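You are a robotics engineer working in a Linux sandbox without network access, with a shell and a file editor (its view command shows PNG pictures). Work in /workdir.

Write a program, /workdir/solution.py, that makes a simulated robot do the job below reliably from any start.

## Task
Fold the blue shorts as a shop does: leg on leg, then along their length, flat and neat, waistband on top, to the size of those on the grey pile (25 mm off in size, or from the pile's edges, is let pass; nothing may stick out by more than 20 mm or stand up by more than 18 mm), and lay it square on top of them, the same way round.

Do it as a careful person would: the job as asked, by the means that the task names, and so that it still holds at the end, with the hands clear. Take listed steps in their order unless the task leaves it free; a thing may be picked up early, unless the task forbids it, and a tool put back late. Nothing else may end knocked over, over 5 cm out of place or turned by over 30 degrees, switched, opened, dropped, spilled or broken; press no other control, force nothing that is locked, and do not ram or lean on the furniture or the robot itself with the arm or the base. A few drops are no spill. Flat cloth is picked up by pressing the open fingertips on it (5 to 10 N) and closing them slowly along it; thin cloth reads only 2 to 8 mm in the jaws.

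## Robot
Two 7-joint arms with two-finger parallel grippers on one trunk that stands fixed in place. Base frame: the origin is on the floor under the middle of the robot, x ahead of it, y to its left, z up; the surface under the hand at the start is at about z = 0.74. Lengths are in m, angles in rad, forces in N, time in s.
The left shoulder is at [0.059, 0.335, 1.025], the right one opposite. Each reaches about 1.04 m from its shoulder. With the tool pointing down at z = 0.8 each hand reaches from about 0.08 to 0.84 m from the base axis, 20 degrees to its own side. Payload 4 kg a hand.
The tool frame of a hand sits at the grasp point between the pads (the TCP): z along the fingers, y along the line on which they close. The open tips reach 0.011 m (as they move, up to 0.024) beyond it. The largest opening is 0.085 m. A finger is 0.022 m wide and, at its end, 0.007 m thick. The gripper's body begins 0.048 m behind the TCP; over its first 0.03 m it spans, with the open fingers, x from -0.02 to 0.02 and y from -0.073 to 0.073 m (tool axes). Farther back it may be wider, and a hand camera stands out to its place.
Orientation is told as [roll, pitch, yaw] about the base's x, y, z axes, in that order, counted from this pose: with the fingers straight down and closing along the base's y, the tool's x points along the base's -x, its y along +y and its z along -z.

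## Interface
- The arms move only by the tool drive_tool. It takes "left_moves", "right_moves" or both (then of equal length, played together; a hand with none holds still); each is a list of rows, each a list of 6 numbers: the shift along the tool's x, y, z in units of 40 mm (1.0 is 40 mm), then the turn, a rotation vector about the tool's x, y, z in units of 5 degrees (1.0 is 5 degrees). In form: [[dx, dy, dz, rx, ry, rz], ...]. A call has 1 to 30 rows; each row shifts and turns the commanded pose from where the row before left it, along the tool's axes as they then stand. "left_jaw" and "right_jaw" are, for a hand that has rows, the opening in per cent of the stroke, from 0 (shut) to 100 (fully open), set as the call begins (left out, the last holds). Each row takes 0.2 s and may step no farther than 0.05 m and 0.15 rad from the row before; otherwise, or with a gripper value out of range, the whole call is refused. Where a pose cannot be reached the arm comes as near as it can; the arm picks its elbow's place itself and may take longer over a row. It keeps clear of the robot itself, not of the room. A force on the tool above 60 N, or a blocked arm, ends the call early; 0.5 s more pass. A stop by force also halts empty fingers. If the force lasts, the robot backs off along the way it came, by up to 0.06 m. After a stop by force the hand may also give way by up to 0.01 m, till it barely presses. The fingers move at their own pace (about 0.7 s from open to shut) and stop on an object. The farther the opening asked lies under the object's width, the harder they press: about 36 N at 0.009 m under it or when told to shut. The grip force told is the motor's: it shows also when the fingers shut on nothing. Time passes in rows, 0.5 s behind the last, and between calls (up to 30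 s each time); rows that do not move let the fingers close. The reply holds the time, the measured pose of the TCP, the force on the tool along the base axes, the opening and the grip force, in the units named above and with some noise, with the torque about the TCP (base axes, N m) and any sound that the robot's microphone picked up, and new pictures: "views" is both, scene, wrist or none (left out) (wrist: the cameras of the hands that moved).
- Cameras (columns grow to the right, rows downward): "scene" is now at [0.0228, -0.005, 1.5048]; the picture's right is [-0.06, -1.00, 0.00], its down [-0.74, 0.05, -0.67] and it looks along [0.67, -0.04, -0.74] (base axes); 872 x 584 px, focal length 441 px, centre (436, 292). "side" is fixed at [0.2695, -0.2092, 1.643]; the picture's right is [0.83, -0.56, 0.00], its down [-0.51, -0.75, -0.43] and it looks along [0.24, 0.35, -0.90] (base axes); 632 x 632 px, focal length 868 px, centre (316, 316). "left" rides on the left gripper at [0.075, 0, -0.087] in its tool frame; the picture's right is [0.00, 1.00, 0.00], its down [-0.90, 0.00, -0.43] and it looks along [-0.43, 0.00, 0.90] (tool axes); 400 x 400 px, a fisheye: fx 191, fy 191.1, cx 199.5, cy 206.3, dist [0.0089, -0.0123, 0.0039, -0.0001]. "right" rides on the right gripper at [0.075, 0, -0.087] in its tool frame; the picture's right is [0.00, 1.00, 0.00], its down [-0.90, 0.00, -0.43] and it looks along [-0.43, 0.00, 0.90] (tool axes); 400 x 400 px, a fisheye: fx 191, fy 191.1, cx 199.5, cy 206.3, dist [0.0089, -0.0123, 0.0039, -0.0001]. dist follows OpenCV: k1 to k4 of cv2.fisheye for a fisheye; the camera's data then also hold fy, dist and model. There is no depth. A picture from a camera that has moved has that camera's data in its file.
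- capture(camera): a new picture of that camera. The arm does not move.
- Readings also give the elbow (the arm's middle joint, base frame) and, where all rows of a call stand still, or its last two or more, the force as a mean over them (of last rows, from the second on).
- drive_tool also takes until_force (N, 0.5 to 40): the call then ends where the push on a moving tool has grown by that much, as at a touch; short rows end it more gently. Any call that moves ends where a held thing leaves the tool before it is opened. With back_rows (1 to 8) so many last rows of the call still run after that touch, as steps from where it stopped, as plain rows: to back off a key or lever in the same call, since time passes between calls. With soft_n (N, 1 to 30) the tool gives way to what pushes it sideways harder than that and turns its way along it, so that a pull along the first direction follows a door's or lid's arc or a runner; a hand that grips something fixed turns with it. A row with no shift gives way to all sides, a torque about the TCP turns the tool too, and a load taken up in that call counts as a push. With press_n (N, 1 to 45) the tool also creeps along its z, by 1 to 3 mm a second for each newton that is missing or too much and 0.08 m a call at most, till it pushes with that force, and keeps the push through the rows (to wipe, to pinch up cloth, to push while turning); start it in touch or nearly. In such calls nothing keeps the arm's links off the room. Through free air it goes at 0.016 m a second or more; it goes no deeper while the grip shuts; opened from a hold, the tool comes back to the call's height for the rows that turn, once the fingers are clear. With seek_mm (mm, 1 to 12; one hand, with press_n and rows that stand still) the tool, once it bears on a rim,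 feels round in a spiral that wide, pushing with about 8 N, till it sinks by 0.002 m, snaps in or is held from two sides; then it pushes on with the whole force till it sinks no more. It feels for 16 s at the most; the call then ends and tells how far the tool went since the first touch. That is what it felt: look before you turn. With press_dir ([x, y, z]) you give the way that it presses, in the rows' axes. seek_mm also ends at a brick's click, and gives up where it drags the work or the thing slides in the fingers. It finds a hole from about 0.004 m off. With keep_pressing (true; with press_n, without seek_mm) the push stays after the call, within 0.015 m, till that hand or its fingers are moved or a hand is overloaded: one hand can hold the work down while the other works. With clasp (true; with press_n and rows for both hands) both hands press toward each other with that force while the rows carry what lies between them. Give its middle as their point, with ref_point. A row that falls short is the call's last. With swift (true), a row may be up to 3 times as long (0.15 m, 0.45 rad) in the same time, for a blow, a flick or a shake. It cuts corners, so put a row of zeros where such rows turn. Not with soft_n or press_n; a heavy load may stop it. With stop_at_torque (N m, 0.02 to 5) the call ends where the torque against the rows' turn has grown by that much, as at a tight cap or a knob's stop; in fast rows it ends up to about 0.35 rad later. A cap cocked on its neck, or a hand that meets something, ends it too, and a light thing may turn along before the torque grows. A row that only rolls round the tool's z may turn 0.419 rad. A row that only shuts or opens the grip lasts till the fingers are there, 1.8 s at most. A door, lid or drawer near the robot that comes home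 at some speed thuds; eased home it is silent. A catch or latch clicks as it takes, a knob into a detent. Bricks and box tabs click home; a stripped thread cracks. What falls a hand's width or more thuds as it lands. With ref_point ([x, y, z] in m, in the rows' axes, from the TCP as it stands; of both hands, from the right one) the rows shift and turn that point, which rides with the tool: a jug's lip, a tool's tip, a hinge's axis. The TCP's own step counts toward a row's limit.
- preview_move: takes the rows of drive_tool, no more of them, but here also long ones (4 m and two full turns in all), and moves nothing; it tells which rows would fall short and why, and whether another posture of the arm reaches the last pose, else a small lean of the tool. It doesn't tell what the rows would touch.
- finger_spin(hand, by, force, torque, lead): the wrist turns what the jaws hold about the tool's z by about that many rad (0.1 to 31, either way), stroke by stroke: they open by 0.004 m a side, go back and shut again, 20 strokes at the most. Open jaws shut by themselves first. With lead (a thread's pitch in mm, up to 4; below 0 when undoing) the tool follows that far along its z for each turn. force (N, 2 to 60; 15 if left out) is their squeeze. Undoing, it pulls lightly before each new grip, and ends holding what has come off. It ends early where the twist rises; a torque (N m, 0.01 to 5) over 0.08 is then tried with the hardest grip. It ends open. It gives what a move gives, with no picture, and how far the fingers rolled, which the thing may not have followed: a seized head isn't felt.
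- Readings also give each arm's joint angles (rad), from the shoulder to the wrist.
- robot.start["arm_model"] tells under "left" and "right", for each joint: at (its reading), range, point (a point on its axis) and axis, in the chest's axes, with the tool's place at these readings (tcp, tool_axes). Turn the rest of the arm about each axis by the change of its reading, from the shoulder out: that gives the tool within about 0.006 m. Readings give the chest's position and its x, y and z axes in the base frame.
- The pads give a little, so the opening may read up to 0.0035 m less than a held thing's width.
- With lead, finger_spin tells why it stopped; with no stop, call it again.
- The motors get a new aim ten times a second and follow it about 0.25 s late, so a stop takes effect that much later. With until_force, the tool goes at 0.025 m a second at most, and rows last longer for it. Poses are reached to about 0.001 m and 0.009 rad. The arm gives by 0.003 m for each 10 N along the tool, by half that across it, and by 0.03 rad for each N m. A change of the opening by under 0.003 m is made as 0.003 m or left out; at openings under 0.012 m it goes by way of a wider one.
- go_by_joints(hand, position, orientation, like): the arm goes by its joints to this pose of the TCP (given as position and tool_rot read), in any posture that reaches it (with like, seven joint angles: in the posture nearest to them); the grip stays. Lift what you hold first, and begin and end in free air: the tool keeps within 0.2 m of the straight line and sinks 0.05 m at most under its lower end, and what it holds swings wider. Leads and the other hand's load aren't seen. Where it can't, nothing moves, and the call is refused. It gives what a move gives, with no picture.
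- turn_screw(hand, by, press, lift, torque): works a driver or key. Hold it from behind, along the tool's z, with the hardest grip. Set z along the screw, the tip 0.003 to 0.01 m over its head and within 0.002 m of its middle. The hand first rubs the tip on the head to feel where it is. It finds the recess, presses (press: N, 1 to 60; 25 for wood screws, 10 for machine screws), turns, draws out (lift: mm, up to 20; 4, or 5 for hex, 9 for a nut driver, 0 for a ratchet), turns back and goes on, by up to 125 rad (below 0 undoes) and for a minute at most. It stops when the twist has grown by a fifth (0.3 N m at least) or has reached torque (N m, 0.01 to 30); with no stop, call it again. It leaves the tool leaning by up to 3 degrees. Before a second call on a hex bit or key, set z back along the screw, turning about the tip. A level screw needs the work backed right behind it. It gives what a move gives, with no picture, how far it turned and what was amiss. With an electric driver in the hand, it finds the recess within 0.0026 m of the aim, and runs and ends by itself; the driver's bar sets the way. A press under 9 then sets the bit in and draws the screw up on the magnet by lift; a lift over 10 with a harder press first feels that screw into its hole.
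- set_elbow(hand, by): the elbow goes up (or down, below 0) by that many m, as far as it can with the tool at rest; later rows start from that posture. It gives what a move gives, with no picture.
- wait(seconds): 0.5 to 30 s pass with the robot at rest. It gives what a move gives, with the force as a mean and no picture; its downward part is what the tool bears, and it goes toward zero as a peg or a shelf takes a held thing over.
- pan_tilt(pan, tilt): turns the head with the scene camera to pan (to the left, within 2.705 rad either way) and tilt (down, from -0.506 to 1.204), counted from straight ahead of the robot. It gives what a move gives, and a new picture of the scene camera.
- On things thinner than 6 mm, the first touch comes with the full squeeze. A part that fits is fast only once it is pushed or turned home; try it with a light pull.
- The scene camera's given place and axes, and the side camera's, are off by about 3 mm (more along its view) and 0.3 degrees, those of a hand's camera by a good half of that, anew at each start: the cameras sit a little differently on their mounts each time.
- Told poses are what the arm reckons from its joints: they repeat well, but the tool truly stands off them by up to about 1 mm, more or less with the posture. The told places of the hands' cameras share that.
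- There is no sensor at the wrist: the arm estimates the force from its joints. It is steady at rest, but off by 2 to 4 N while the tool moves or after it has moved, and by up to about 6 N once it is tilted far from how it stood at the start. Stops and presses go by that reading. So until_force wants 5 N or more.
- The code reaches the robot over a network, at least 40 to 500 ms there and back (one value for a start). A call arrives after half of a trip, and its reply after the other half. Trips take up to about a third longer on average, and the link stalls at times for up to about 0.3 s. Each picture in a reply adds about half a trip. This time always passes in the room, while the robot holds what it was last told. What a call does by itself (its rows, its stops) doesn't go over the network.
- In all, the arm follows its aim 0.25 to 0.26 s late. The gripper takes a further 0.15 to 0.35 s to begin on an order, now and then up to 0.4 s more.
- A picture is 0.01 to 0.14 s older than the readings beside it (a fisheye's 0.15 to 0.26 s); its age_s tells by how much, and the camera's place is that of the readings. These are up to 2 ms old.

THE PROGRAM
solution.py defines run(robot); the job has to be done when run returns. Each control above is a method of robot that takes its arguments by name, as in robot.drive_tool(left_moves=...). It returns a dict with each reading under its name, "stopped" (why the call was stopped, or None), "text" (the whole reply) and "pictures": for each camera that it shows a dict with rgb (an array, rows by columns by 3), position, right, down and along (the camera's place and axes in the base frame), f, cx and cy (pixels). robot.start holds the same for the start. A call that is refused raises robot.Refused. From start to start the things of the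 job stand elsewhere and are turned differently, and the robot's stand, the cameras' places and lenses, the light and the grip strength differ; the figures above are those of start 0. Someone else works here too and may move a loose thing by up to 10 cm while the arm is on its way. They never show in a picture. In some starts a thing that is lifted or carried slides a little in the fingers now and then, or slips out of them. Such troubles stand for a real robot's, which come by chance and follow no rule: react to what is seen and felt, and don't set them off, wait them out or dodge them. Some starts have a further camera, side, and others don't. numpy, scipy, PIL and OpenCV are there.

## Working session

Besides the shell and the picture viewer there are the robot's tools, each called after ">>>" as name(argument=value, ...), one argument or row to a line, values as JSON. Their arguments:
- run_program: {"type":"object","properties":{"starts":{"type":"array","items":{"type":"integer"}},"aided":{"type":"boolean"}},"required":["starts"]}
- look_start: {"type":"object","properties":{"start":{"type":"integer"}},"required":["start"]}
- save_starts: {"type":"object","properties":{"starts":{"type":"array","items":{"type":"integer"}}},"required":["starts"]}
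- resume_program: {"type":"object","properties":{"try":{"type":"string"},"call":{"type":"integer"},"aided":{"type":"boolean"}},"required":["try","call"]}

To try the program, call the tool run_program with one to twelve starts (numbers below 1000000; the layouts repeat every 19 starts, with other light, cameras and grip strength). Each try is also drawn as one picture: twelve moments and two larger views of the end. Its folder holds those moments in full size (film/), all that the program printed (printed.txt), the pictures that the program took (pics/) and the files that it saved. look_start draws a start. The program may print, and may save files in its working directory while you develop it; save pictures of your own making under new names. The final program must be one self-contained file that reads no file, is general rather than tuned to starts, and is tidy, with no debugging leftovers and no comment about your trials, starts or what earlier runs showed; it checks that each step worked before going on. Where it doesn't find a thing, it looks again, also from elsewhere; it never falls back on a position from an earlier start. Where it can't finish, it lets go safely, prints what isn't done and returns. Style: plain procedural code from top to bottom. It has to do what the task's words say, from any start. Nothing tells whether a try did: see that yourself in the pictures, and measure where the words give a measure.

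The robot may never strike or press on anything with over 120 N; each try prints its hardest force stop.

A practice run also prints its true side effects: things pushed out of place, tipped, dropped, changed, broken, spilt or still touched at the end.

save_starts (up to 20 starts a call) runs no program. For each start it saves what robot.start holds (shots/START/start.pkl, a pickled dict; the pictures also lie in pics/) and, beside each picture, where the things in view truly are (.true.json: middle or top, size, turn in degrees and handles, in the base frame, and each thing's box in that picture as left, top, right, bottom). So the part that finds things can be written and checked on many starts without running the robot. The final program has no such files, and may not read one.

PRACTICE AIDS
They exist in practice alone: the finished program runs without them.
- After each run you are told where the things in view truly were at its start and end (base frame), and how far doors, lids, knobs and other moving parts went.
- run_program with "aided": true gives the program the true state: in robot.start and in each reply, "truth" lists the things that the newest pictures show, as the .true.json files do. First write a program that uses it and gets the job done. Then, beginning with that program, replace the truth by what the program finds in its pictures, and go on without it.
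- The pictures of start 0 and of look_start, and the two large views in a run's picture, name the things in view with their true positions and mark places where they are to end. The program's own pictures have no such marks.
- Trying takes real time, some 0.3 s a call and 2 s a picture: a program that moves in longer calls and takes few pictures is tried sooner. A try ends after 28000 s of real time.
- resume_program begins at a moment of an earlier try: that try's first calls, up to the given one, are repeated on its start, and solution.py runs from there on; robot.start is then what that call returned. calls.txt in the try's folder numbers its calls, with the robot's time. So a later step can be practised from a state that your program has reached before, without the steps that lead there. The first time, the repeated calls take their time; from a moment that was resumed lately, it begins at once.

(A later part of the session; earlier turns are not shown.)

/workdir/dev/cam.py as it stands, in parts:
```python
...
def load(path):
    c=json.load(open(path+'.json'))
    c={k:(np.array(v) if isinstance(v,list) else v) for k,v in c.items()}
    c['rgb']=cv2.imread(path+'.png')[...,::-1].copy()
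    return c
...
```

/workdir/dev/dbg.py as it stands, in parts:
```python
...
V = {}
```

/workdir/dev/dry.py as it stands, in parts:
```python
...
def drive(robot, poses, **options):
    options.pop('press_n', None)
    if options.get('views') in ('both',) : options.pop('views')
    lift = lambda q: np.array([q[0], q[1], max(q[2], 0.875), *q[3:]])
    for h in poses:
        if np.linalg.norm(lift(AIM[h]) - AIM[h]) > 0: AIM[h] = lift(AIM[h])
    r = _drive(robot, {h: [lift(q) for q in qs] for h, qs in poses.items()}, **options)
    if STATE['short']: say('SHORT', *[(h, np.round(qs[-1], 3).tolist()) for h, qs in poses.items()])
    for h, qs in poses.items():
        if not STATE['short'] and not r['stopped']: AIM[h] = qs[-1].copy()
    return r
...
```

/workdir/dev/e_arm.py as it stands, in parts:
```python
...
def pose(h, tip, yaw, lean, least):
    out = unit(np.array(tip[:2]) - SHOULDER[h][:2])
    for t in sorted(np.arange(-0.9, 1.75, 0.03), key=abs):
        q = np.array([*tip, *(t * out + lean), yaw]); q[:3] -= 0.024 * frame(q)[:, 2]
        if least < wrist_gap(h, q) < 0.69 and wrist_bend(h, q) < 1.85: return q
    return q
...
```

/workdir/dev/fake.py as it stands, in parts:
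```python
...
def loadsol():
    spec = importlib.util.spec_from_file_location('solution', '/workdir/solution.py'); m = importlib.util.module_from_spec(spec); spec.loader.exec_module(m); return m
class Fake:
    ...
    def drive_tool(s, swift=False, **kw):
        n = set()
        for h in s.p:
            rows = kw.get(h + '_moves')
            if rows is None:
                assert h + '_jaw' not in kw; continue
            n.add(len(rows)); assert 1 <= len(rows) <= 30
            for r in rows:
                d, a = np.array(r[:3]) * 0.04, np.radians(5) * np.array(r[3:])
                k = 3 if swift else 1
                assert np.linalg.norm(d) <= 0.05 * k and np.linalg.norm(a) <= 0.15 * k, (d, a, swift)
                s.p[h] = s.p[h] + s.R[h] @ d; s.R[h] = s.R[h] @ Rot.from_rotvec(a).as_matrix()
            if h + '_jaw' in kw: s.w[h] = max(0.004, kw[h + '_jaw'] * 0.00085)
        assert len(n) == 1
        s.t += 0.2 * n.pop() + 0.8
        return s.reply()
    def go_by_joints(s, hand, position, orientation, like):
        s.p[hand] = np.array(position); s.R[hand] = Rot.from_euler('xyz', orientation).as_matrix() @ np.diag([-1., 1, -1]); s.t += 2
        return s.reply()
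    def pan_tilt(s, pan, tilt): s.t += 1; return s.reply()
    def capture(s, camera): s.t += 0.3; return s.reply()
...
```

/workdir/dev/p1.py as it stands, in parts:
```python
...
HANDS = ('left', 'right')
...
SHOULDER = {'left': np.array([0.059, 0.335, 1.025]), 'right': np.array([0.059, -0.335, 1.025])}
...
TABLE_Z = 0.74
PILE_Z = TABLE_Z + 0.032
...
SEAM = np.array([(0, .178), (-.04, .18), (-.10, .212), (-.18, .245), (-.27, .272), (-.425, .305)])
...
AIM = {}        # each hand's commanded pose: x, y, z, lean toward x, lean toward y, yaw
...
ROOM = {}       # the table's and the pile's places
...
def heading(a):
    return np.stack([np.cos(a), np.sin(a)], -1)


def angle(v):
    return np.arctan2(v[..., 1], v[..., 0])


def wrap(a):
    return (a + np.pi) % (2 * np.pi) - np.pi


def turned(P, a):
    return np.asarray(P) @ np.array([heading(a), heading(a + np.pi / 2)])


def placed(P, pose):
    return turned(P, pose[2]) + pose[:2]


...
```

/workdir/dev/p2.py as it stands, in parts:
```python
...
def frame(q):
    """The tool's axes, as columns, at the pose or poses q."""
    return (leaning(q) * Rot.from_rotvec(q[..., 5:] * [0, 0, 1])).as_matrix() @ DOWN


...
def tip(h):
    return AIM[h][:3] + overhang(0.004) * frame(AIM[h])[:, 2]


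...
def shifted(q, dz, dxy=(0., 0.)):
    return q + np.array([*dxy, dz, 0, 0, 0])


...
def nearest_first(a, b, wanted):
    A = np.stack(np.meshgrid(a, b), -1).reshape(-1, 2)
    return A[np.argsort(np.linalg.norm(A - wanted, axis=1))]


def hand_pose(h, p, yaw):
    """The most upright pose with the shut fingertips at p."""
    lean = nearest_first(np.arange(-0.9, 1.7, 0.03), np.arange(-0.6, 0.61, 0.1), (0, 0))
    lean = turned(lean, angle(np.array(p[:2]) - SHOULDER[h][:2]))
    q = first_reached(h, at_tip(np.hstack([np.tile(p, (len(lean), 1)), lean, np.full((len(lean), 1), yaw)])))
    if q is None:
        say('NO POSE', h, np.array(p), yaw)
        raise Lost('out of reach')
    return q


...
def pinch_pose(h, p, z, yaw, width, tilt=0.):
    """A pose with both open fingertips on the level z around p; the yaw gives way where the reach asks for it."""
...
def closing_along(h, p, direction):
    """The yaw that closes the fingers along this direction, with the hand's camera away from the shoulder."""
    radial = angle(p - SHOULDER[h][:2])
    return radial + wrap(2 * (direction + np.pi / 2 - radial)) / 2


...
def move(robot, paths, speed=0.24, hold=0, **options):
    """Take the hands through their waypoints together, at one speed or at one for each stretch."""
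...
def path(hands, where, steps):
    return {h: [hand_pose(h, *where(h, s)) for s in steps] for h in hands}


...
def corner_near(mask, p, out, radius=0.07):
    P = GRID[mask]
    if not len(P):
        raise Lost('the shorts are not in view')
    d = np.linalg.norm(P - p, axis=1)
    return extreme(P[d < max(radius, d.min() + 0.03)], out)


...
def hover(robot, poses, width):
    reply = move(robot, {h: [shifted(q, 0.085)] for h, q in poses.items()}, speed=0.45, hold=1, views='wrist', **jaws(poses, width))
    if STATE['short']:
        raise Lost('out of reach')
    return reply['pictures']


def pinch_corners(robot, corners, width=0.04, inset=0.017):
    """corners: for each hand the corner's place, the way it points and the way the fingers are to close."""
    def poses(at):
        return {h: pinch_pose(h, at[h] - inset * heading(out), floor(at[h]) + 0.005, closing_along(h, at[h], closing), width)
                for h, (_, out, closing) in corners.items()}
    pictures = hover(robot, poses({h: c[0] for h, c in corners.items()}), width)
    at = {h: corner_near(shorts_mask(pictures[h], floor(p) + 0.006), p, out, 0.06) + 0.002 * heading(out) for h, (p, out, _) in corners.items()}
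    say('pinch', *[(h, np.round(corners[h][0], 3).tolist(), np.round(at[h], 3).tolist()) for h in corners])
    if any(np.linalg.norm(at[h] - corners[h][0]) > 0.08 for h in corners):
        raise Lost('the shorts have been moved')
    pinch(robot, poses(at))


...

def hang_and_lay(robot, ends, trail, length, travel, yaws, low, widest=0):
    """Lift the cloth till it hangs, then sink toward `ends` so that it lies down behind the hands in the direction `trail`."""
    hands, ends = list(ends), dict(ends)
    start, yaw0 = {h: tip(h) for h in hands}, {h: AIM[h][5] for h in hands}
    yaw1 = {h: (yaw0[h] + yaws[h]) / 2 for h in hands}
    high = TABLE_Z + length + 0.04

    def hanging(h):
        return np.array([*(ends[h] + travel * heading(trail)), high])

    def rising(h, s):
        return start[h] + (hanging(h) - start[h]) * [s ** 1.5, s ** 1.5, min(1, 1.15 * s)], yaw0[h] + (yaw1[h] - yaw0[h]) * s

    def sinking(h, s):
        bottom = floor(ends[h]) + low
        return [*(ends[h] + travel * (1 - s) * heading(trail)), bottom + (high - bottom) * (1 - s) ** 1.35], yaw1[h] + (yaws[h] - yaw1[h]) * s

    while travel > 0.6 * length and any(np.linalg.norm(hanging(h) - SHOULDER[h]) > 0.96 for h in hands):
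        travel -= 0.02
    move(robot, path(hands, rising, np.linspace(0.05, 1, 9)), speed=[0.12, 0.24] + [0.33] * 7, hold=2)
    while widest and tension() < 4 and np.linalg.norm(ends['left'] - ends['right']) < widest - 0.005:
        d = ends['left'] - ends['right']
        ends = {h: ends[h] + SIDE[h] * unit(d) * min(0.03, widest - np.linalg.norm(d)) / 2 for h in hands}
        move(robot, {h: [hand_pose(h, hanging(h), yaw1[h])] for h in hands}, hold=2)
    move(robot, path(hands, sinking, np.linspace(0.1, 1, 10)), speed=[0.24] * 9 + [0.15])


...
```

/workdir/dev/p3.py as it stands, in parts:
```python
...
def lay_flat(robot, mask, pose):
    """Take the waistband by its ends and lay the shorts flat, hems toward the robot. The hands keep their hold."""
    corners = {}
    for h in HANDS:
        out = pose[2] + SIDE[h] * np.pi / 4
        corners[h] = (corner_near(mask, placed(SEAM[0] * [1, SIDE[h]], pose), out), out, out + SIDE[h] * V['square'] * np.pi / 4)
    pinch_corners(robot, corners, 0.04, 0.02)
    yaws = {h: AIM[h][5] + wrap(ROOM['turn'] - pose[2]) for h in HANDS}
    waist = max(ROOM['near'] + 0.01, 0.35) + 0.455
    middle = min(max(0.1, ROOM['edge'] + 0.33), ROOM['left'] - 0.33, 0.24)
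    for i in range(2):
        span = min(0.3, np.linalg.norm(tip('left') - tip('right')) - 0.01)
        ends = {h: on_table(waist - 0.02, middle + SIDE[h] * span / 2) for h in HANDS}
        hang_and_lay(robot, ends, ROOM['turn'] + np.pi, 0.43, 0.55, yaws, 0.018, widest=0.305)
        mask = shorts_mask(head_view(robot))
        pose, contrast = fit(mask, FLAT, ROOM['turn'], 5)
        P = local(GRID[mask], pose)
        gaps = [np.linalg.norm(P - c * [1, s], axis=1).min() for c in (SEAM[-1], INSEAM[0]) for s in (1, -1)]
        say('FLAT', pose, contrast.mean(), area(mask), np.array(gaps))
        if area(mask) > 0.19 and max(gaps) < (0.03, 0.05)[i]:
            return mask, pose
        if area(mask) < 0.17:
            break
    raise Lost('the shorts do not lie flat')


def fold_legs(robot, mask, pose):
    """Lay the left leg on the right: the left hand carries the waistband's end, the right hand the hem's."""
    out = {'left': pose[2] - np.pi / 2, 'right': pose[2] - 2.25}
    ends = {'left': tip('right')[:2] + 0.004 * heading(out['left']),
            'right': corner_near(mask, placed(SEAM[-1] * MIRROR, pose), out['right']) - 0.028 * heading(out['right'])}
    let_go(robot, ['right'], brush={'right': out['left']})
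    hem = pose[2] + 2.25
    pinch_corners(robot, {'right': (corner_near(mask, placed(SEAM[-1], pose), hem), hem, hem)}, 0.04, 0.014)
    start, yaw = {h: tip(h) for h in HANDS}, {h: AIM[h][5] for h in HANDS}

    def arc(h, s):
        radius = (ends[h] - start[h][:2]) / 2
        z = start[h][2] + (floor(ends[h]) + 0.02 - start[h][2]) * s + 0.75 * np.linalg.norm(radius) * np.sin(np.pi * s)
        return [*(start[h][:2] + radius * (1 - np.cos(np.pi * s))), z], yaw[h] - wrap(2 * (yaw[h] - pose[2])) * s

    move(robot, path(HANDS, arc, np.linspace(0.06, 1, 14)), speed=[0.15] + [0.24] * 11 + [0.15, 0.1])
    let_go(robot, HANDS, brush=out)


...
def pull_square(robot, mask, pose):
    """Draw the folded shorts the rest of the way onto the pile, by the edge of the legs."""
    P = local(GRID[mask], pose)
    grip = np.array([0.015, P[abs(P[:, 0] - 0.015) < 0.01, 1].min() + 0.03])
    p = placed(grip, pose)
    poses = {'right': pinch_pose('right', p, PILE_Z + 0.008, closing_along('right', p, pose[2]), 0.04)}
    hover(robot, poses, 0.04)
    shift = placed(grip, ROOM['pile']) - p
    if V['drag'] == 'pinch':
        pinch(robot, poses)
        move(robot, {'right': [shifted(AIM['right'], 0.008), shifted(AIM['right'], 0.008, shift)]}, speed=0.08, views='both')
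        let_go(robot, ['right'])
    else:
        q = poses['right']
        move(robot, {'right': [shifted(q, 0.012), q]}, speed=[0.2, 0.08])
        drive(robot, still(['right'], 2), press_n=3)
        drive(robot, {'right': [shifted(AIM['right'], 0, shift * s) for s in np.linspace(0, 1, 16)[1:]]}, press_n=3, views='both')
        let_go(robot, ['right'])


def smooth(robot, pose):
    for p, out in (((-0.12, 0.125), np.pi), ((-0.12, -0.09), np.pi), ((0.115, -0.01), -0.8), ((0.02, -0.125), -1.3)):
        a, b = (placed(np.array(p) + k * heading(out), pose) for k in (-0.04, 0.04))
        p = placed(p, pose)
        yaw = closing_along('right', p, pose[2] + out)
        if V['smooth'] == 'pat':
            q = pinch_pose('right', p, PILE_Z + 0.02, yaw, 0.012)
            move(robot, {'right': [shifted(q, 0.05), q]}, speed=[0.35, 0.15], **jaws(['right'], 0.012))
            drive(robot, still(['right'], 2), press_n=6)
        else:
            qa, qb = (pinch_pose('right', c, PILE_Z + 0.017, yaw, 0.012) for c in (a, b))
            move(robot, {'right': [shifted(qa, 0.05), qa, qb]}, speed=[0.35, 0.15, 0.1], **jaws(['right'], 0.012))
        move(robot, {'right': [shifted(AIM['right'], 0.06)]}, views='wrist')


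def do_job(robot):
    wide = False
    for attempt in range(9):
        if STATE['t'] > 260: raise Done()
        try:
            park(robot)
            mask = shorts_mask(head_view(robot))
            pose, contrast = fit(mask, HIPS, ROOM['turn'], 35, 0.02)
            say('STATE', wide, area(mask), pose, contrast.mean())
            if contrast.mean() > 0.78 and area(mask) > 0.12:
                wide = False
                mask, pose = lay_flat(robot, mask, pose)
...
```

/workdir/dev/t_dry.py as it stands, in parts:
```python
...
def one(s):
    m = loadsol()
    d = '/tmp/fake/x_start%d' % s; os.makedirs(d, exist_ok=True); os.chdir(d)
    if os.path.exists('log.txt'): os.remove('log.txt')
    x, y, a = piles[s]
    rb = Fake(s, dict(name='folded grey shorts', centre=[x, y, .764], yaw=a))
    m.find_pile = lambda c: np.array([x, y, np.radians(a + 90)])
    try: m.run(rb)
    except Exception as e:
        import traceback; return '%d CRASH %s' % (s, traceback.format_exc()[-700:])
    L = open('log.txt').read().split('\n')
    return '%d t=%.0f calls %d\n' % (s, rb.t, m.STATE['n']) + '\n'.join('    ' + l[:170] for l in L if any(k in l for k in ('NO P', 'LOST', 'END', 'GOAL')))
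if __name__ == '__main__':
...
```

```bash
cd /workdir && sed -n 1,200p runs/011_start0/log.txt | grep -v "PIC\|TRUTH" | sed -n 1,62p | cut -c1-290; python3 - <<'EOF'
import pickle
s=pickle.load(open('shots/0/start.pkl','rb'))
import pprint; pprint.pprint(s['arm_model'],width=200)
EOF
```

```text
[1|  7.7|   8] posture left [0.379, 0.57, 1.08, 0.002, -0.003, -0.004] [-1.463, 0.466, -1.267, 1.48, 0.44, 1.517, 0.208]
[2| 15.0|  14] posture right [0.38, -0.57, 1.081, 0.004, 0.003, -0.0] [-1.457, 0.457, -1.251, 1.48, 0.429, 1.511, 0.215]
[4| 18.1|  20] pile [0.485, -0.444, -0.124] 0.221 [0.49, -0.463, -0.122]
[4| 18.1|  21] pile [0.49, -0.449, -0.123] 0.159 [0.49, -0.463, -0.122]
[4| 18.1|  21] SETUP {'square': True, 'w': 0.035, 'force': 7, 'inset': 0.03, 'roll': 0, 'drag': 'pinch', 'smooth': 'pat'} {'turn': np.float64(-0.008726646259971648), 'near': np.float64(0.2691941984669551), 'left': np.float64(0.5558164396809006), 'pile': array([ 0.49011449, -0.44912   , -0.
[5| 19.5|  22]   drive 1 swift=True  ('l', [0.38, 0.57, 1.08, 0.0, 0.0, 0.0], [-1.2, 1.3, -0.8], 0.0853, [-1.5, -1.3, 0.2]) ('r', [0.38, -0.57, 1.08, 0.0, 0.0, 0.0], [-0.3, -1.4, -0.2], 0.0853, [-1.4, -1.2, 0.2])
[6| 19.5|  23] STATE False 0.044 [0.629, -0.048, -0.749] 0.392
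[7| 23.0|  27]   drive 9 views=wrist left_ja=53 swift=True  ('l', [0.388, -0.094, 0.875, 0.0, 0.0, 0.149], [-1.3, -0.2, -1.0], 0.0452, [0.5, -0.8, -1.5])
[7| 23.0|  27] pinch ('left', [0.364, -0.098], [0.364, -0.097])
[8| 24.4|  28]   drive 3   ('l', [0.388, -0.094, 0.875, 0.0, 0.0, 0.149], [-1.4, -0.3, -1.0], 0.0452, [0.5, -0.8, -1.5])
[9| 25.4|  29]   drive 2   ('l', [0.388, -0.094, 0.875, 0.0, 0.0, 0.149], [-0.6, -0.9, -2.8], 0.0452, [0.5, -0.8, -1.5])
[10| 27.0|  31]   drive 1 left_ja=0  ('l', [0.388, -0.094, 0.875, 0.0, 0.0, 0.149], [-0.6, -0.9, -2.8], 0.0, [0.5, -0.8, -1.5])
[11| 31.0|  35]   drive 16 swift=True  ('l', [0.465, -0.201, 1.47, 0.688, -0.909, 0.09], [0.9, -2.8, -2.5], 0.0, [0.5, -0.9, -1.2])
[12| 35.5|  40]   drive 19   ('l', [0.484, 0.481, 0.964, 0.0, 0.0, 0.032], [0.8, -1.2, -0.3], 0.0, [-0.9, -0.9, -0.1])
[13| 35.5|  42] tip [0.48, 0.034] 0.447
[14| 36.9|  43]   drive 3 swift=True  ('l', [0.483, 0.311, 0.875, 0.0, -0.0, 0.032], [0.0, 0.5, -1.1], 0.0, [-0.5, -0.8, -0.6])
[15| 38.4|  44]   drive 1 left_ja=47  ('l', [0.483, 0.311, 0.875, 0.0, -0.0, 0.032], [-0.2, 0.3, -0.4], 0.04, [-0.5, -0.8, -0.6])
[16| 39.4|  45]   drive 2   ('l', [0.483, 0.311, 0.914, 0.0, -0.0, 0.032], [-0.5, 0.6, -1.8], 0.04, [-0.5, -0.8, -0.5])
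[17| 41.6|  48]   drive 7 views=wrist left_ja=53 swift=True  ('l', [0.48, 0.052, 0.875, -0.0, -0.0, -1.58], [-1.2, 0.0, -2.4], 0.0448, [0.0, -1.1, 0.3])
[17| 41.6|  48] pinch ('left', [0.48, 0.034], [0.48, 0.032])
[18| 42.9|  49]   drive 3   ('l', [0.48, 0.05, 0.875, -0.0, -0.0, -1.58], [-1.5, 0.1, -1.6], 0.0448, [0.0, -1.1, 0.3])
[19| 44.0|  50]   drive 2   ('l', [0.48, 0.05, 0.875, -0.0, -0.0, -1.58], [-1.4, 0.1, -1.8], 0.0448, [0.0, -1.1, 0.3])
[20| 45.4|  52]   drive 1 left_ja=0  ('l', [0.48, 0.05, 0.875, -0.0, -0.0, -1.58], [-1.5, 0.1, -1.6], 0.0, [0.0, -1.1, 0.3])
[21| 49.7|  55]   drive 18 swift=True  ('l', [0.465, -0.201, 1.47, 0.688, -0.909, -0.774], [0.7, -2.3, -1.6], 0.0, [0.5, -1.1, -0.4])
[22| 54.6|  60]   drive 21   ('l', [0.484, 0.481, 0.964, 0.0, 0.0, 0.032], [-0.2, -0.2, -2.1], 0.0, [-0.9, -0.9, -0.1])
[23| 54.6|  61] tip [0.48, -0.096] 0.577
[24| 57.1|  64]   drive 8 views=wrist right_j=53 swift=True  ('r', [0.48, -0.078, 0.875, 0.0, 0.0, 1.563], [0.1, -1.5, 0.0], 0.0452, [-0.1, -1.2, 0.3])
[24| 57.1|  64] pinch ('right', [0.48, -0.096], [0.48, -0.098])
[25| 58.4|  65]   drive 3   ('r', [0.48, -0.08, 0.875, 0.0, 0.0, 1.563], [1.0, 0.2, -0.9], 0.0452, [-0.1, -1.2, 0.3])
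[26| 59.5|  66]   drive 2   ('r', [0.48, -0.08, 0.875, 0.0, 0.0, 1.563], [0.8, 0.1, -0.8], 0.0452, [-0.1, -1.2, 0.3])
[27| 60.9|  67]   drive 1 right_j=0  ('r', [0.48, -0.08, 0.875, 0.0, 0.0, 1.563], [0.8, -0.2, -0.9], 0.0, [-0.1, -1.2, 0.3])
[28| 64.5|  70]   drive 14 swift=True  ('l', [0.884, 0.343, 1.224, 0.93, 0.009, 0.031], [-0.1, -1.4, -0.2], 0.0, [-0.3, -0.8, -0.3]) ('r', [0.879, -0.191, 1.224, 0.916, 0.161, 1.562], [-1.3, -1.5, -2.3], 0.0, [-0.1, -1.1, 1.1])
[29| 65.7|  72]   drive 3   ('l', [0.884, 0.357, 1.224, 0.93, 0.025, 0.031], [-1.1, -2.2, -1.9], 0.0, [-0.3, -0.8, -0.3]) ('r', [0.879, -0.205, 1.224, 0.919, 0.145, 1.562], [0.3, -0.9, -2.1], 0.0, [-0.1, -1.1, 1.1])
[30| 67.0|  73]   drive 3   ('l', [0.884, 0.36, 1.224, 0.93, 0.028, 0.031], [-2.5, -2.0, -2.3], 0.0, [-0.3, -0.8, -0.3]) ('r', [0.879, -0.208, 1.224, 0.919, 0.143, 1.562], [-1.1, -0.7, -1.4], 0.0, [-0.1, -1.1, 1.1])
[31| 71.0|  77]   drive 16   ('l', [0.375, 0.365, 0.875, -0.09, -0.009, 0.03], [-1.9, 1.9, -1.3], 0.0, [-0.8, -0.9, -0.5]) ('r', [0.369, -0.2, 0.875, -0.027, -0.012, 1.561], [1.9, -1.8, 0.2], 0.0, [-0.4, -1.3, 0.3])
[32| 72.5|  78]   drive 1 left_ja=47 right_j=47  ('l', [0.375, 0.365, 0.875, -0.09, -0.009, 0.03], [-1.8, 0.7, -1.3], 0.04, [-0.8, -0.9, -0.5]) ('r', [0.369, -0.2, 0.875, -0.027, -0.012, 1.561], [1.7, -2.5, -0.9], 0.04, [-0.4, -1.3, 0.3])
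[33| 73.5|  80]   drive 2   ('l', [0.379, 0.365, 0.879, -0.09, -0.009, 0.03], [-1.3, -1.6, -2.8], 0.04, [-0.8, -0.9, -0.5]) ('r', [0.37, -0.199, 0.879, -0.027, -0.012, 1.561], [-0.1, -0.4, -0.4], 0.04, [-0.4, -1.3, 0.3])
[34| 75.6|  81]   drive 7 swift=True  ('l', [0.38, 0.57, 1.08, 0.0, 0.0, 0.0], [-0.7, -0.4, -1.1], 0.04, [-1.4, -1.2, 0.3]) ('r', [0.38, -0.57, 1.08, 0.0, 0.0, 0.0], [0.4, -0.4, -1.7], 0.04, [-1.4, -1.1, 0.3])
[35| 75.6|  82] STATE True 0.21 [0.762, 0.079, -0.01] 0.998
[36| 78.8|  86]   drive 9 views=wrist left_ja=47 right_j=47 swift=True  ('l', [0.746, 0.241, 0.875, 0.0, -0.0, -0.01], [-0.6, 1.1, 0.0], 0.04, [-0.0, -0.8, -0.3]) ('r', [0.75, -0.084, 0.875, 0.16, -0.002, -0.01], [0.8, -1.0, -0.6], 0.04, [0.2, -0.7, -0.6])
[36| 78.8|  86] pinch ('left', [0.761, 0.255], [0.762, 0.256]) ('right', [0.759, -0.099], [0.76, -0.1])
[37| 80.2|  87]   drive 3   ('l', [0.748, 0.242, 0.875, 0.0, -0.0, -0.01], [-2.0, -0.4, -1.0], 0.04, [-0.0, -0.8, -0.3]) ('r', [0.751, -0.086, 0.875, 0.16, -0.002, -0.01], [0.9, -0.9, -0.6], 0.04, [0.2, -0.7, -0.6])
[38| 81.2|  88]   drive 2   ('l', [0.748, 0.242, 0.875, 0.0, -0.0, -0.01], [-1.9, -0.4, -0.9], 0.04, [-0.0, -0.8, -0.3]) ('r', [0.751, -0.086, 0.875, 0.16, -0.002, -0.01], [0.8, -1.0, -0.5], 0.04, [0.2, -0.7, -0.6])
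[39| 82.6|  89]   drive 1 left_ja=0 right_j=0  ('l', [0.748, 0.242, 0.875, 0.0, -0.0, -0.01], [-1.8, -0.3, -1.0], 0.0, [-0.0, -0.8, -0.3]) ('r', [0.751, -0.086, 0.875, 0.16, -0.002, -0.01], [1.1, -1.1, -0.6], 0.0, [0.2, -0.7, -0.6])
[40| 86.7|  93]   drive 15 swift=True  ('l', [0.239, 0.253, 1.234, -0.061, -0.193, -0.009], [0.4, -1.0, -2.1], 0.0, [-0.9, -0.6, 0.2]) ('r', [0.238, -0.055, 1.234, -0.154, 0.131, -0.009], [0.5, 0.0, 0.9], 0.0, [-0.0, -1.0, -1.0])
[41| 91.8|  99]   drive 16   ('l', [0.784, 0.244, 0.875, 0.119, -0.015, -0.009], [-1.9, -1.4, -0.5], 0.0, [-0.0, -0.7, -0.3]) ('r', [0.779, -0.059, 0.875, 0.224, 0.086, -0.009], [0.9, -0.4, -0.8], 0.0, [0.2, -0.7, -0.5])
[42| 91.8| 100] FLAT [0.806, 0.093, -0.01] 0.995 0.21 [0.0, 0.0, 0.001, 0.001]
[43| 94.3| 102]   drive 1 right_j=47  ('r', [0.779, -0.059, 0.875, 0.224, 0.086, -0.009], [-0.4, -1.1, -0.1], 0.04, [0.2, -0.7, -0.5])
[44| 95.9| 105]   drive 5   ('r', [0.77, -0.107, 0.875, 0.224, 0.086, -0.009], [1.2, 0.2, 0.4], 0.04, [0.1, -0.7, -0.6])
[45| 98.7| 109]   drive 8 views=wrist right_j=47 swift=True  ('r', [0.434, 0.339, 0.871, 0.301, 0.228, 0.599], [-1.0, -1.2, 0.2], 0.04, [0.9, -0.7, -0.9])
[45| 98.7| 109]      ! right hand out of reach, approached as far as the arm can: row 7 (row 7: the arm would meet the other arm; short by 0.064 m and 0.07 rad)
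[45| 98.7| 109] SHORT ('right', [0.395, 0.391, 0.855, 0.314, 0.248, 0.67])
[45| 98.7| 109] LOST out of reach
[46|101.0| 111]   drive 1 left_ja=47 right_j=47  ('l', [0.784, 0.244, 0.875, 0.119, -0.015, -0.009], [-1.7, 1.0, -1.7], 0.04, [-0.0, -0.7, -0.3]) ('r', [0.434, 0.339, 0.875, 0.301, 0.228, 0.599], [-0.1, -1.2, 0.0], 0.04, [0.9, -0.7, -0.9])
[47|102.0| 111]   drive 2   ('l', [0.78, 0.244, 0.875, 0.119, -0.015, -0.009], [0.4, 0.5, 0.6], 0.04, [-0.0, -0.7, -0.3]) ('r', [0.421, 0.33, 0.926, 0.302, 0.23, 0.598], [0.6, -0.6, -1.9], 0.04, [0.9, -0.7, -0.9])
[47|102.0| 111]      ! right hand out of reach, approached as far as the arm can: row 2 (row 2: the arm would meet the other arm; short by 0.03 m and 0.0 rad)
[47|102.0| 111] SHORT ('left', [0.78, 0.244, 0.872, 0.119, -0.015, -0.009]) ('right', [0.422, 0.33, 0.958, 0.301, 0.228, 0.599])
[48|107.0| 115]   drive 11 swift=True  ('l', [0.38, 0.57, 1.08, 0.0, 0.0, 0.0], [-1.7, -0.8, 0.1], 0.04, [-1.1, -0.5, 0.5]) ('r', [0.38, -0.57, 1.08, 0.0, 0.0, 0.0], [1.0, -1.7, -1.5], 0.04, [-1.2, -0.7, 0.4])
[49|110.3| 118] posture left [0.38, 0.57, 1.08, -0.003, -0.002, -0.004] [-1.454, 0.468, -1.262, 1.477, 0.443, 1.522, 0.204]
[50|110.3| 120] STATE False 0.21 [0.807, 0.093, -0.012] 0.998
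[51|114.2| 124]   drive 9 views=wrist left_ja=47 right_j=47 swift=True  ('l', [0.797, 0.255, 0.875, 0.16, -0.002, -0.012], [-1.4, 0.7, -2.9], 0.04, [-0.1, -0.8, -0.3]) ('r', [0.792, -0.07, 0.875, 0.32, -0.004, -0.012], [0.0, -0.4, -0.3], 0.04, [0.3, -0.5, -0.6])
[51|114.2| 124] pinch ('left', [0.807, 0.269], [0.808, 0.27]) ('right', [0.803, -0.085], [0.804, -0.086])
{'left': {'at': [-0.13038, 0.48206, -0.68975, 1.37968, 0.30508, 1.38649, 2.58274],
          'axis': [[0.0, 0.0, -1.0], [-0.13, 0.9915, 0.0], [0.4597, 0.0603, 0.886], [0.4588, 0.8382, -0.295], [0.8339, -0.5208, -0.1828], [0.5297, 0.8482, 0.0002], [0.0006, -0.0001, -1.0]],
          'point': [[0.06, 0.33, -0.1284], [0.0593, 0.3353, 0.0], [0.1552, 0.3543, 0.1864], [0.249, 0.3617, 0.3747], [0.4199, 0.2478, 0.3385], [0.5081, 0.1925, 0.3191], [0.5081, 0.1923, 0.1516]],
          'range': [[-3.05433, 3.05433], [-2.19911, 2.19911], [-3.05433, 3.05433], [0.03491, 2.53073], [-3.05433, 3.05433], [-2.04204, 2.04204], [-3.05433, 3.05433]],
          'slides': [False, False, False, False, False, False, False],
          'tcp': [0.5082, 0.1923, 0.0096],
          'tool_axes': [[-1.0, -0.0006, -0.0006], [-0.0006, 1.0, -0.0001], [0.0006, -0.0001, -1.0]]},
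 'right': {'at': [-0.6744, 0.56496, -1.3179, 1.54339, 0.54943, 1.46049, 2.47156],
           'axis': [[0.0, 0.0, 1.0], [0.6245, 0.781, 0.0], [-0.4181, 0.3343, -0.8446], [-0.4824, 0.7061, 0.5183], [-0.7809, -0.6148, 0.1108], [-0.6187, 0.7857, -0.0008], [0.0, 0.0011, 1.0]],
           'point': [[0.06, -0.33, -0.1284],
                     [0.0566, -0.3342, 0.0],
                     [0.1406, -0.4095, 0.1777],
                     [0.2255, -0.4753, 0.3587],
                     [0.3852, -0.3427, 0.3389],
                     [0.4678, -0.2774, 0.3272],
                     [0.4677, -0.2775, 0.1597]],
           'range': [[-3.05433, 3.05433], [-2.19911, 2.19911], [-3.05433, 3.05433], [0.03491, 2.53073], [-3.05433, 3.05433], [-2.04204, 2.04204], [-3.05433, 3.05433]],
           'slides': [False, False, False, False, False, False, False],
           'tcp': [0.4677, -0.2776, 0.0177],
           'tool_axes': [[-1.0, 0.003, 0.0], [0.003, 1.0, -0.0011], [0.0, -0.0011, -1.0]]}}
```

View /workdir/runs/011_start0/film.png

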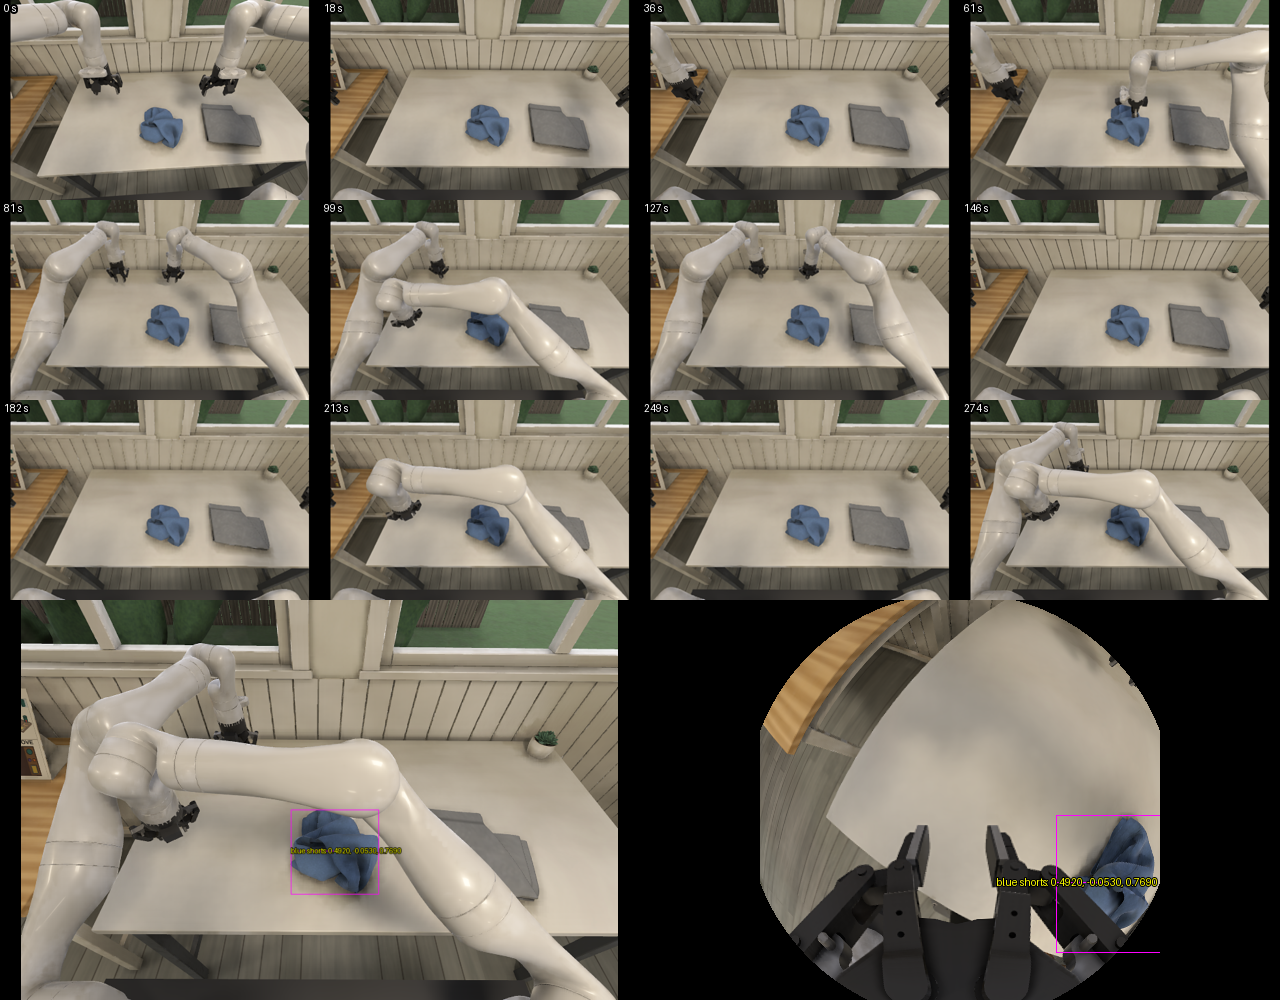

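```bash
cd /workdir && python3 - <<'EOF'
import re
p='dev/p2.py'; s=open(p).read()
s=s.replace('''def hand_pose(h, p, yaw):
    """The most upright pose with the shut fingertips at p."""
    lean = nearest_first(np.arange(-0.9, 1.7, 0.03), np.arange(-0.6, 0.61, 0.1), (0, 0))
    lean = turned(lean, angle(np.array(p[:2]) - SHOULDER[h][:2]))
''','''def hand_pose(h, p, yaw, lean=(0., 0.)):
    """The pose with the shut fingertips at p whose lean is nearest to the one given."""
    change = nearest_first(np.arange(-33, 57) * 0.03, np.arange(-6, 7) * 0.1, (0, 0))
    lean = lean + turned(change, angle(np.array(p[:2]) - SHOULDER[h][:2]))
''')
s=s.replace('''def pinch_corners(robot, corners, width=0.04, inset=0.017):''','''def pinch_corners(robot, corners, width, inset, tilt=0.):''')
s=s.replace('''closing_along(h, at[h], closing), width)''','''closing_along(h, at[h], closing), width, tilt)''')
s=s.replace('''def hang_and_lay(robot, ends, trail, length, travel, yaws, low, widest=0):''','''def hang_and_lay(robot, ends, trail, length, travel, yaws, low, widest=0, lean=0.):''')
s=s.replace('''        return [*(ends[h] + travel * (1 - s) * heading(trail)), bottom + (high - bottom) * (1 - s) ** 1.35], yaw1[h] + (yaws[h] - yaw1[h]) * s''',
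'''        p = [*(ends[h] + travel * (1 - s) * heading(trail)), bottom + (high - bottom) * (1 - s) ** 1.35]
        return p, yaw1[h] + (yaws[h] - yaw1[h]) * s, -lean * s * heading(trail)''')
open(p,'w').write(s)
p='dev/p3.py'; s=open(p).read()
s=s.replace("pinch_corners(robot, corners, 0.04, 0.02)","pinch_corners(robot, corners, 0.04, 0.02, 0.4 * V['square'])")
s=s.replace("yaws, 0.018, widest=0.305)","yaws, 0.02, widest=0.305, lean=0.65)")
s=s.replace('''    pinch_corners(robot, {'right': (corner_near(mask, placed(SEAM[-1], pose), hem), hem, hem)}, 0.04, 0.014)
    start, yaw = {h: tip(h) for h in HANDS}, {h: AIM[h][5] for h in HANDS}
''','''    corner = corner_near(mask, placed(SEAM[-1], pose), hem)
    move(robot, {'right': [hand_pose('right', [*placed([-0.38, -0.05], pose), TABLE_Z + 0.13], pose[2] + 1, 0.7 * heading(pose[2] + 1.4))]}, speed=0.45)
    pinch_corners(robot, {'right': (corner, hem, hem + 0.45)}, 0.04, 0.016, 0.72)
    start, yaw, lean = {h: tip(h) for h in HANDS}, {h: AIM[h][5] for h in HANDS}, {h: AIM[h][3:5] for h in HANDS}
''')
s=s.replace('''        return [*(start[h][:2] + radius * (1 - np.cos(np.pi * s))), z], yaw[h] - wrap(2 * (yaw[h] - pose[2])) * s
''','''        p = [*(start[h][:2] + radius * (1 - np.cos(np.pi * s))), z]
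        return p, yaw[h] - wrap(2 * (yaw[h] - pose[2])) * s, lean[h] * (1 if h == 'left' else 1 - s ** 2)
''')
s=s.replace('''    poses = {'right': pinch_pose('right', p, PILE_Z + 0.008, closing_along('right', p, pose[2]), 0.04)}
    hover(robot, poses, 0.04)
    shift = placed(grip, ROOM['pile']) - p
''','''    shift = placed(grip, ROOM['pile']) - p
    q = pinch_pose('right', p + shift, PILE_Z + 0.008, closing_along('right', p + shift, pose[2]), 0.04)
    poses = {'right': shifted(q, 0, -shift)}
    hover(robot, poses, 0.04)
''')
s=s.replace('''            qa, qb = (pinch_pose('right', c, PILE_Z + 0.017, yaw, 0.012) for c in (a, b))''','''            qa, qb = (pinch_pose('right', c, PILE_Z + 0.017, yaw, 0.012) for c in (a, b))''')
open(p,'w').write(s)
EOF
cat > dev/clear.py <<'EOF'
"""rough arm-to-arm clearance from tool poses"""
import numpy as np
SH = {'left': np.array([0.059, 0.335, 1.025]), 'right': np.array([0.059, -0.335, 1.025])}
def links(h, p, R, up=0.8):
    z = R[:, 2]; w = p - 0.31 * z; g = np.linalg.norm(w - SH[h]); al = (w - SH[h]) / g; sd = 1 if h == 'left' else -1
    out = np.cross([0, 0, sd], al); out /= np.linalg.norm(out)
    b = np.arccos(np.clip((0.3143 ** 2 + g ** 2 - 0.4208 ** 2) / (2 * 0.3143 * g), -1, 1))
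    f = al * np.cos(b) - (up * sd * np.cross(al, out) + np.sqrt(1 - up * up) * out) * np.sin(b)
    e = w - 0.3143 * f; t = np.linspace(0, 1, 12)[:, None]
    P = np.vstack([SH[h] + (e - SH[h]) * t, e + (w - e) * t, w + (p - 0.07 * z - w) * t, [p - 0.1 * z + 0.06 * R[:, 0]]])
    return P
def clearance(p, R):
    best = 9
    for up in (0.7, 0.9):
        A, B = (links(h, p[h], R[h], up) for h in ('left', 'right'))
        best = min(best, np.linalg.norm(A[:, None] - B[None], axis=2).min())
    return best
if __name__ == '__main__':
    import sys; sys.path.insert(0, '/workdir/dev')
    from fake import loadsol
    m = loadsol()
    for l, r in [([0.784, 0.244, 0.875, 0.119, -0.015, -0.009], [0.434, 0.339, 0.871, 0.301, 0.228, 0.599]), ([0.78, 0.244, 0.875, 0.119, -0.015, -0.009], [0.421, 0.33, 0.926, 0.302, 0.23, 0.598])]:
        q = {'left': np.array(l), 'right': np.array(r)}
        print(clearance({h: q[h][:3] for h in q}, {h: m.frame(q[h]) for h in q}))
EOF
python3 - <<'EOF'
p='/workdir/dev/fake.py'; s=open(p).read()
s=s.replace('''        n = set()
        for h in s.p:''','''        n = set(); track = {h: [(s.p[h], s.R[h])] for h in s.p}
        for h in s.p:''')
s=s.replace('''s.R[h] = s.R[h] @ Rot.from_rotvec(a).as_matrix()
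''','''s.R[h] = s.R[h] @ Rot.from_rotvec(a).as_matrix(); track[h].append((s.p[h], s.R[h]))
''')
s=s.replace('''        assert len(n) == 1
''','''        assert len(n) == 1
        from clear import clearance
        at = lambda h, i: track[h][min(i, len(track[h]) - 1)]
        c = min(clearance({h: at(h, i)[0] for h in s.p}, {h: at(h, i)[1] for h in s.p}) for i in range(max(n) + 1))
        if c < 0.19: open('log.txt', 'a').write('   CLOSE %.3f %s\\n' % (c, {h[0]: np.round(s.p[h], 2).tolist() for h in s.p}))
''')
open(p,'w').write(s)
EOF
sed -i "s/('NO P', 'LOST', 'END', 'GOAL')/('NO P', 'LOST', 'END', 'GOAL', 'CLOSE')/" dev/t_dry.py
sed 's/max(q\[2\], 0.875)/max(q[2], FLOOR)/' -i dev/dry.py
(cat dev/dbg.py dev/p1.py dev/p2.py dev/p3.py dev/dry.py; echo "FLOOR = 0.") > solution.py; python3 dev/clear.py; OMP_NUM_THREADS=1 python3 dev/t_dry.py 0 3 10 13 17 4
```

```text
0.05653668367482967
0.057839593864383046
0 t=148 calls 79
       CLOSE 0.174 {'l': [0.77, 0.24, 0.78], 'r': [0.39, 0.38, 0.85]}
       CLOSE 0.178 {'l': [0.77, 0.24, 0.78], 'r': [0.39, 0.38, 0.77]}
       CLOSE 0.149 {'l': [0.77, -0.06, 0.78], 'r': [0.4, -0.19, 0.78]}
       CLOSE 0.171 {'l': [0.53, 0.06, 0.86], 'r': [0.53, -0.15, 0.86]}
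       CLOSE 0.171 {'l': [0.53, 0.06, 0.77], 'r': [0.53, -0.15, 0.77]}
       CLOSE 0.171 {'l': [0.53, 0.06, 0.77], 'r': [0.53, -0.15, 0.77]}
       CLOSE 0.171 {'l': [0.53, 0.06, 0.77], 'r': [0.53, -0.15, 0.77]}
    [57|104.5|   4] GOAL [0.49, -0.463, -0.122] 0 0.07
       CLOSE 0.171 {'l': [0.53, 0.06, 1.09], 'r': [0.53, -0.15, 1.09]}
       CLOSE 0.171 {'l': [0.7, -0.35, 1.06], 'r': [0.68, -0.58, 1.08]}
       CLOSE 0.182 {'l': [0.39, -0.32, 0.82], 'r': [0.36, -0.54, 0.82]}
       CLOSE 0.182 {'l': [0.39, -0.32, 0.82], 'r': [0.36, -0.54, 0.82]}
       CLOSE 0.182 {'l': [0.34, -0.31, 0.9], 'r': [0.32, -0.53, 0.91]}
       CLOSE 0.190 {'l': [0.38, 0.57, 1.08], 'r': [0.38, -0.57, 1.08]}
3 t=163 calls 87
       CLOSE 0.179 {'l': [0.77, 0.17, 0.78], 'r': [0.39, 0.3, 0.85]}
       CLOSE 0.151 {'l': [0.77, -0.13, 0.78], 'r': [0.4, -0.26, 0.78]}
       CLOSE 0.171 {'l': [0.53, -0.02, 0.86], 'r': [0.53, -0.23, 0.86]}
       CLOSE 0.171 {'l': [0.53, -0.02, 0.77], 'r': [0.53, -0.23, 0.77]}
       CLOSE 0.171 {'l': [0.53, -0.02, 0.77], 'r': [0.53, -0.23, 0.77]}
       CLOSE 0.171 {'l': [0.53, -0.02, 0.77], 'r': [0.53, -0.23, 0.77]}
    [57|104.5|   5] GOAL [0.604, -0.447, -0.262] 0.3 0.035
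       CLOSE 0.171 {'l': [0.53, -0.02, 1.09], 'r': [0.53, -0.23, 1.09]}
       CLOSE 0.171 {'l': [0.79, -0.35, 1.06], 'r': [0.74, -0.58, 1.07]}
       CLOSE 0.189 {'l': [0.52, -0.29, 0.82], 'r': [0.47, -0.5, 0.82]}
       CLOSE 0.189 {'l': [0.52, -0.29, 0.82], 'r': [0.47, -0.5, 0.82]}
       CLOSE 0.189 {'l': [0.47, -0.27, 0.9], 'r': [0.42, -0.49, 0.91]}
10 t=161 calls 82
       CLOSE 0.127 {'l': [0.91, 0.25, 0.78], 'r': [0.52, 0.38, 0.85]}
       CLOSE 0.134 {'l': [0.91, 0.25, 0.78], 'r': [0.52, 0.39, 0.77]}
       CLOSE 0.102 {'l': [0.9, -0.05, 0.78], 'r': [0.53, -0.18, 0.78]}
       CLOSE 0.171 {'l': [0.66, 0.06, 0.86], 'r': [0.66, -0.15, 0.85]}
       CLOSE 0.171 {'l': [0.66, 0.06, 0.77], 'r': [0.66, -0.15, 0.77]}
       CLOSE 0.171 {'l': [0.66, 0.06, 0.77], 'r': [0.66, -0.15, 0.77]}
       CLOSE 0.171 {'l': [0.66, 0.06, 0.77], 'r': [0.66, -0.15, 0.77]}
    [57|104.3|   4] GOAL [0.692, -0.402, -0.105] 0.2 0.035
       CLOSE 0.171 {'l': [0.66, 0.06, 1.08], 'r': [0.66, -0.15, 1.08]}
       CLOSE 0.180 {'l': [0.86, -0.28, 1.05], 'r': [0.84, -0.51, 1.06]}
       CLOSE 0.182 {'l': [0.58, -0.26, 0.81], 'r': [0.56, -0.48, 0.81]}
13 t=143 calls 75
       CLOSE 0.134 {'l': [0.77, 0.39, 0.78], 'r': [0.39, 0.52, 0.85]}
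       CLOSE 0.134 {'l': [0.77, 0.39, 0.78], 'r': [0.39, 0.52, 0.77]}
       CLOSE 0.183 {'l': [0.77, 0.39, 0.78], 'r': [0.39, 0.52, 0.77]}
       CLOSE 0.183 {'l': [0.77, 0.39, 0.78], 'r': [0.39, 0.52, 0.77]}
       CLOSE 0.150 {'l': [0.77, 0.09, 0.78], 'r': [0.4, -0.04, 0.78]}
       CLOSE 0.171 {'l': [0.53, 0.2, 0.86], 'r': [0.53, -0.01, 0.89]}
       CLOSE 0.171 {'l': [0.53, 0.2, 0.77], 'r': [0.53, -0.01, 0.8]}
       CLOSE 0.171 {'l': [0.53, 0.2, 0.77], 'r': [0.53, -0.01, 0.8]}
       CLOSE 0.171 {'l': [0.53, 0.2, 0.77], 'r': [0.53, -0.01, 0.8]}
    [57|105.5|   4] GOAL [0.643, -0.095, 0.105] 0 0.07
       CLOSE 0.171 {'l': [0.53, 0.2, 1.08], 'r': [0.53, -0.01, 1.08]}
       CLOSE 0.171 {'l': [0.82, 0.06, 1.06], 'r': [0.84, -0.17, 1.06]}
       CLOSE 0.182 {'l': [0.52, 0.02, 0.82], 'r': [0.54, -0.2, 0.82]}
       CLOSE 0.182 {'l': [0.52, 0.02, 0.82], 'r': [0.54, -0.2, 0.82]}
       CLOSE 0.182 {'l': [0.47, 0.03, 0.9], 'r': [0.5, -0.2, 0.91]}
17 t=143 calls 75
       CLOSE 0.134 {'l': [0.77, 0.39, 0.78], 'r': [0.39, 0.52, 0.85]}
       CLOSE 0.134 {'l': [0.77, 0.39, 0.78], 'r': [0.39, 0.52, 0.77]}
       CLOSE 0.183 {'l': [0.77, 0.39, 0.78], 'r': [0.39, 0.52, 0.77]}
       CLOSE 0.183 {'l': [0.77, 0.39, 0.78], 'r': [0.39, 0.52, 0.77]}
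       CLOSE 0.143 {'l': [0.77, 0.09, 0.78], 'r': [0.4, -0.04, 0.82]}
       CLOSE 0.171 {'l': [0.53, 0.2, 0.86], 'r': [0.53, -0.01, 0.89]}
       CLOSE 0.171 {'l': [0.53, 0.2, 0.77], 'r': [0.53, -0.01, 0.8]}
       CLOSE 0.171 {'l': [0.53, 0.2, 0.77], 'r': [0.53, -0.01, 0.8]}
       CLOSE 0.171 {'l': [0.53, 0.2, 0.77], 'r': [0.53, -0.01, 0.8]}
    [57|105.7|   4] GOAL [0.475, -0.107, -0.384] 0 0.07
       CLOSE 0.171 {'l': [0.53, 0.2, 1.08], 'r': [0.53, -0.01, 1.08]}
       CLOSE 0.171 {'l': [0.71, -0.06, 1.07], 'r': [0.63, -0.27, 1.07]}
       CLOSE 0.183 {'l': [0.41, 0.06, 0.81], 'r': [0.34, -0.16, 0.81]}
4 t=144 calls 79
       CLOSE 0.176 {'l': [0.77, 0.25, 0.78], 'r': [0.39, 0.38, 0.85]}
       CLOSE 0.178 {'l': [0.77, 0.25, 0.78], 'r': [0.39, 0.39, 0.77]}
       CLOSE 0.151 {'l': [0.77, -0.05, 0.78], 'r': [0.4, -0.18, 0.78]}
       CLOSE 0.171 {'l': [0.53, 0.06, 0.86], 'r': [0.53, -0.15, 0.85]}
       CLOSE 0.171 {'l': [0.53, 0.06, 0.77], 'r': [0.53, -0.15, 0.77]}
       CLOSE 0.171 {'l': [0.53, 0.06, 0.77], 'r': [0.53, -0.15, 0.77]}
       CLOSE 0.171 {'l': [0.53, 0.06, 0.77], 'r': [0.53, -0.15, 0.77]}
    [57|103.9|   3] GOAL [0.409, -0.483, -0.017] 0 0.07
       CLOSE 0.171 {'l': [0.53, 0.06, 1.08], 'r': [0.53, -0.15, 1.08]}
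       CLOSE 0.171 {'l': [0.61, -0.35, 1.06], 'r': [0.61, -0.58, 1.07]}
       CLOSE 0.184 {'l': [0.29, -0.35, 0.81], 'r': [0.28, -0.58, 0.81]}
       CLOSE 0.161 {'l': [0.24, -0.33, 0.9], 'r': [0.21, -0.59, 0.89]}
       CLOSE 0.161 {'l': [0.38, 0.57, 1.08], 'r': [0.38, -0.57, 1.08]}
```

```bash
cd /workdir && python3 - <<'EOF'
p='dev/p3.py'; s=open(p).read()
s=s.replace('''lean[h] * (1 if h == 'left' else 1 - s ** 2)
''','''lean[h] if h == 'left' else lean[h] * (1 - s) + 0.7 * np.sin(np.pi * s) * heading(pose[2] + np.pi / 2)
''')
open(p,'w').write(s)
EOF
sed -i 's/c < 0.19/c < 0.165/' dev/fake.py
(cat dev/dbg.py dev/p1.py dev/p2.py dev/p3.py dev/dry.py; echo "FLOOR = 0.") > solution.py; OMP_NUM_THREADS=1 python3 dev/t_dry.py 0 10 13; (cat dev/dbg.py dev/p1.py dev/p2.py dev/p3.py dev/dry.py; echo "FLOOR = 0.862") | sed "s/STATE\['t'\] > 260/STATE['t'] > 130/" > solution.py
```

```text
0 t=150 calls 80
    [58|106.7|   2] GOAL [0.49, -0.463, -0.122] 0 0.07
10 t=164 calls 83
       CLOSE 0.127 {'l': [0.91, 0.25, 0.78], 'r': [0.52, 0.38, 0.85]}
       CLOSE 0.134 {'l': [0.91, 0.25, 0.78], 'r': [0.52, 0.39, 0.77]}
       CLOSE 0.143 {'l': [0.9, -0.05, 0.79], 'r': [0.53, -0.18, 0.81]}
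    [58|106.7|   3] GOAL [0.692, -0.402, -0.105] 0.2 0.035
13 t=145 calls 76
       CLOSE 0.134 {'l': [0.77, 0.39, 0.78], 'r': [0.39, 0.52, 0.85]}
       CLOSE 0.134 {'l': [0.77, 0.39, 0.78], 'r': [0.39, 0.52, 0.77]}
    [58|107.7|   2] GOAL [0.643, -0.095, 0.105] 0 0.07
```

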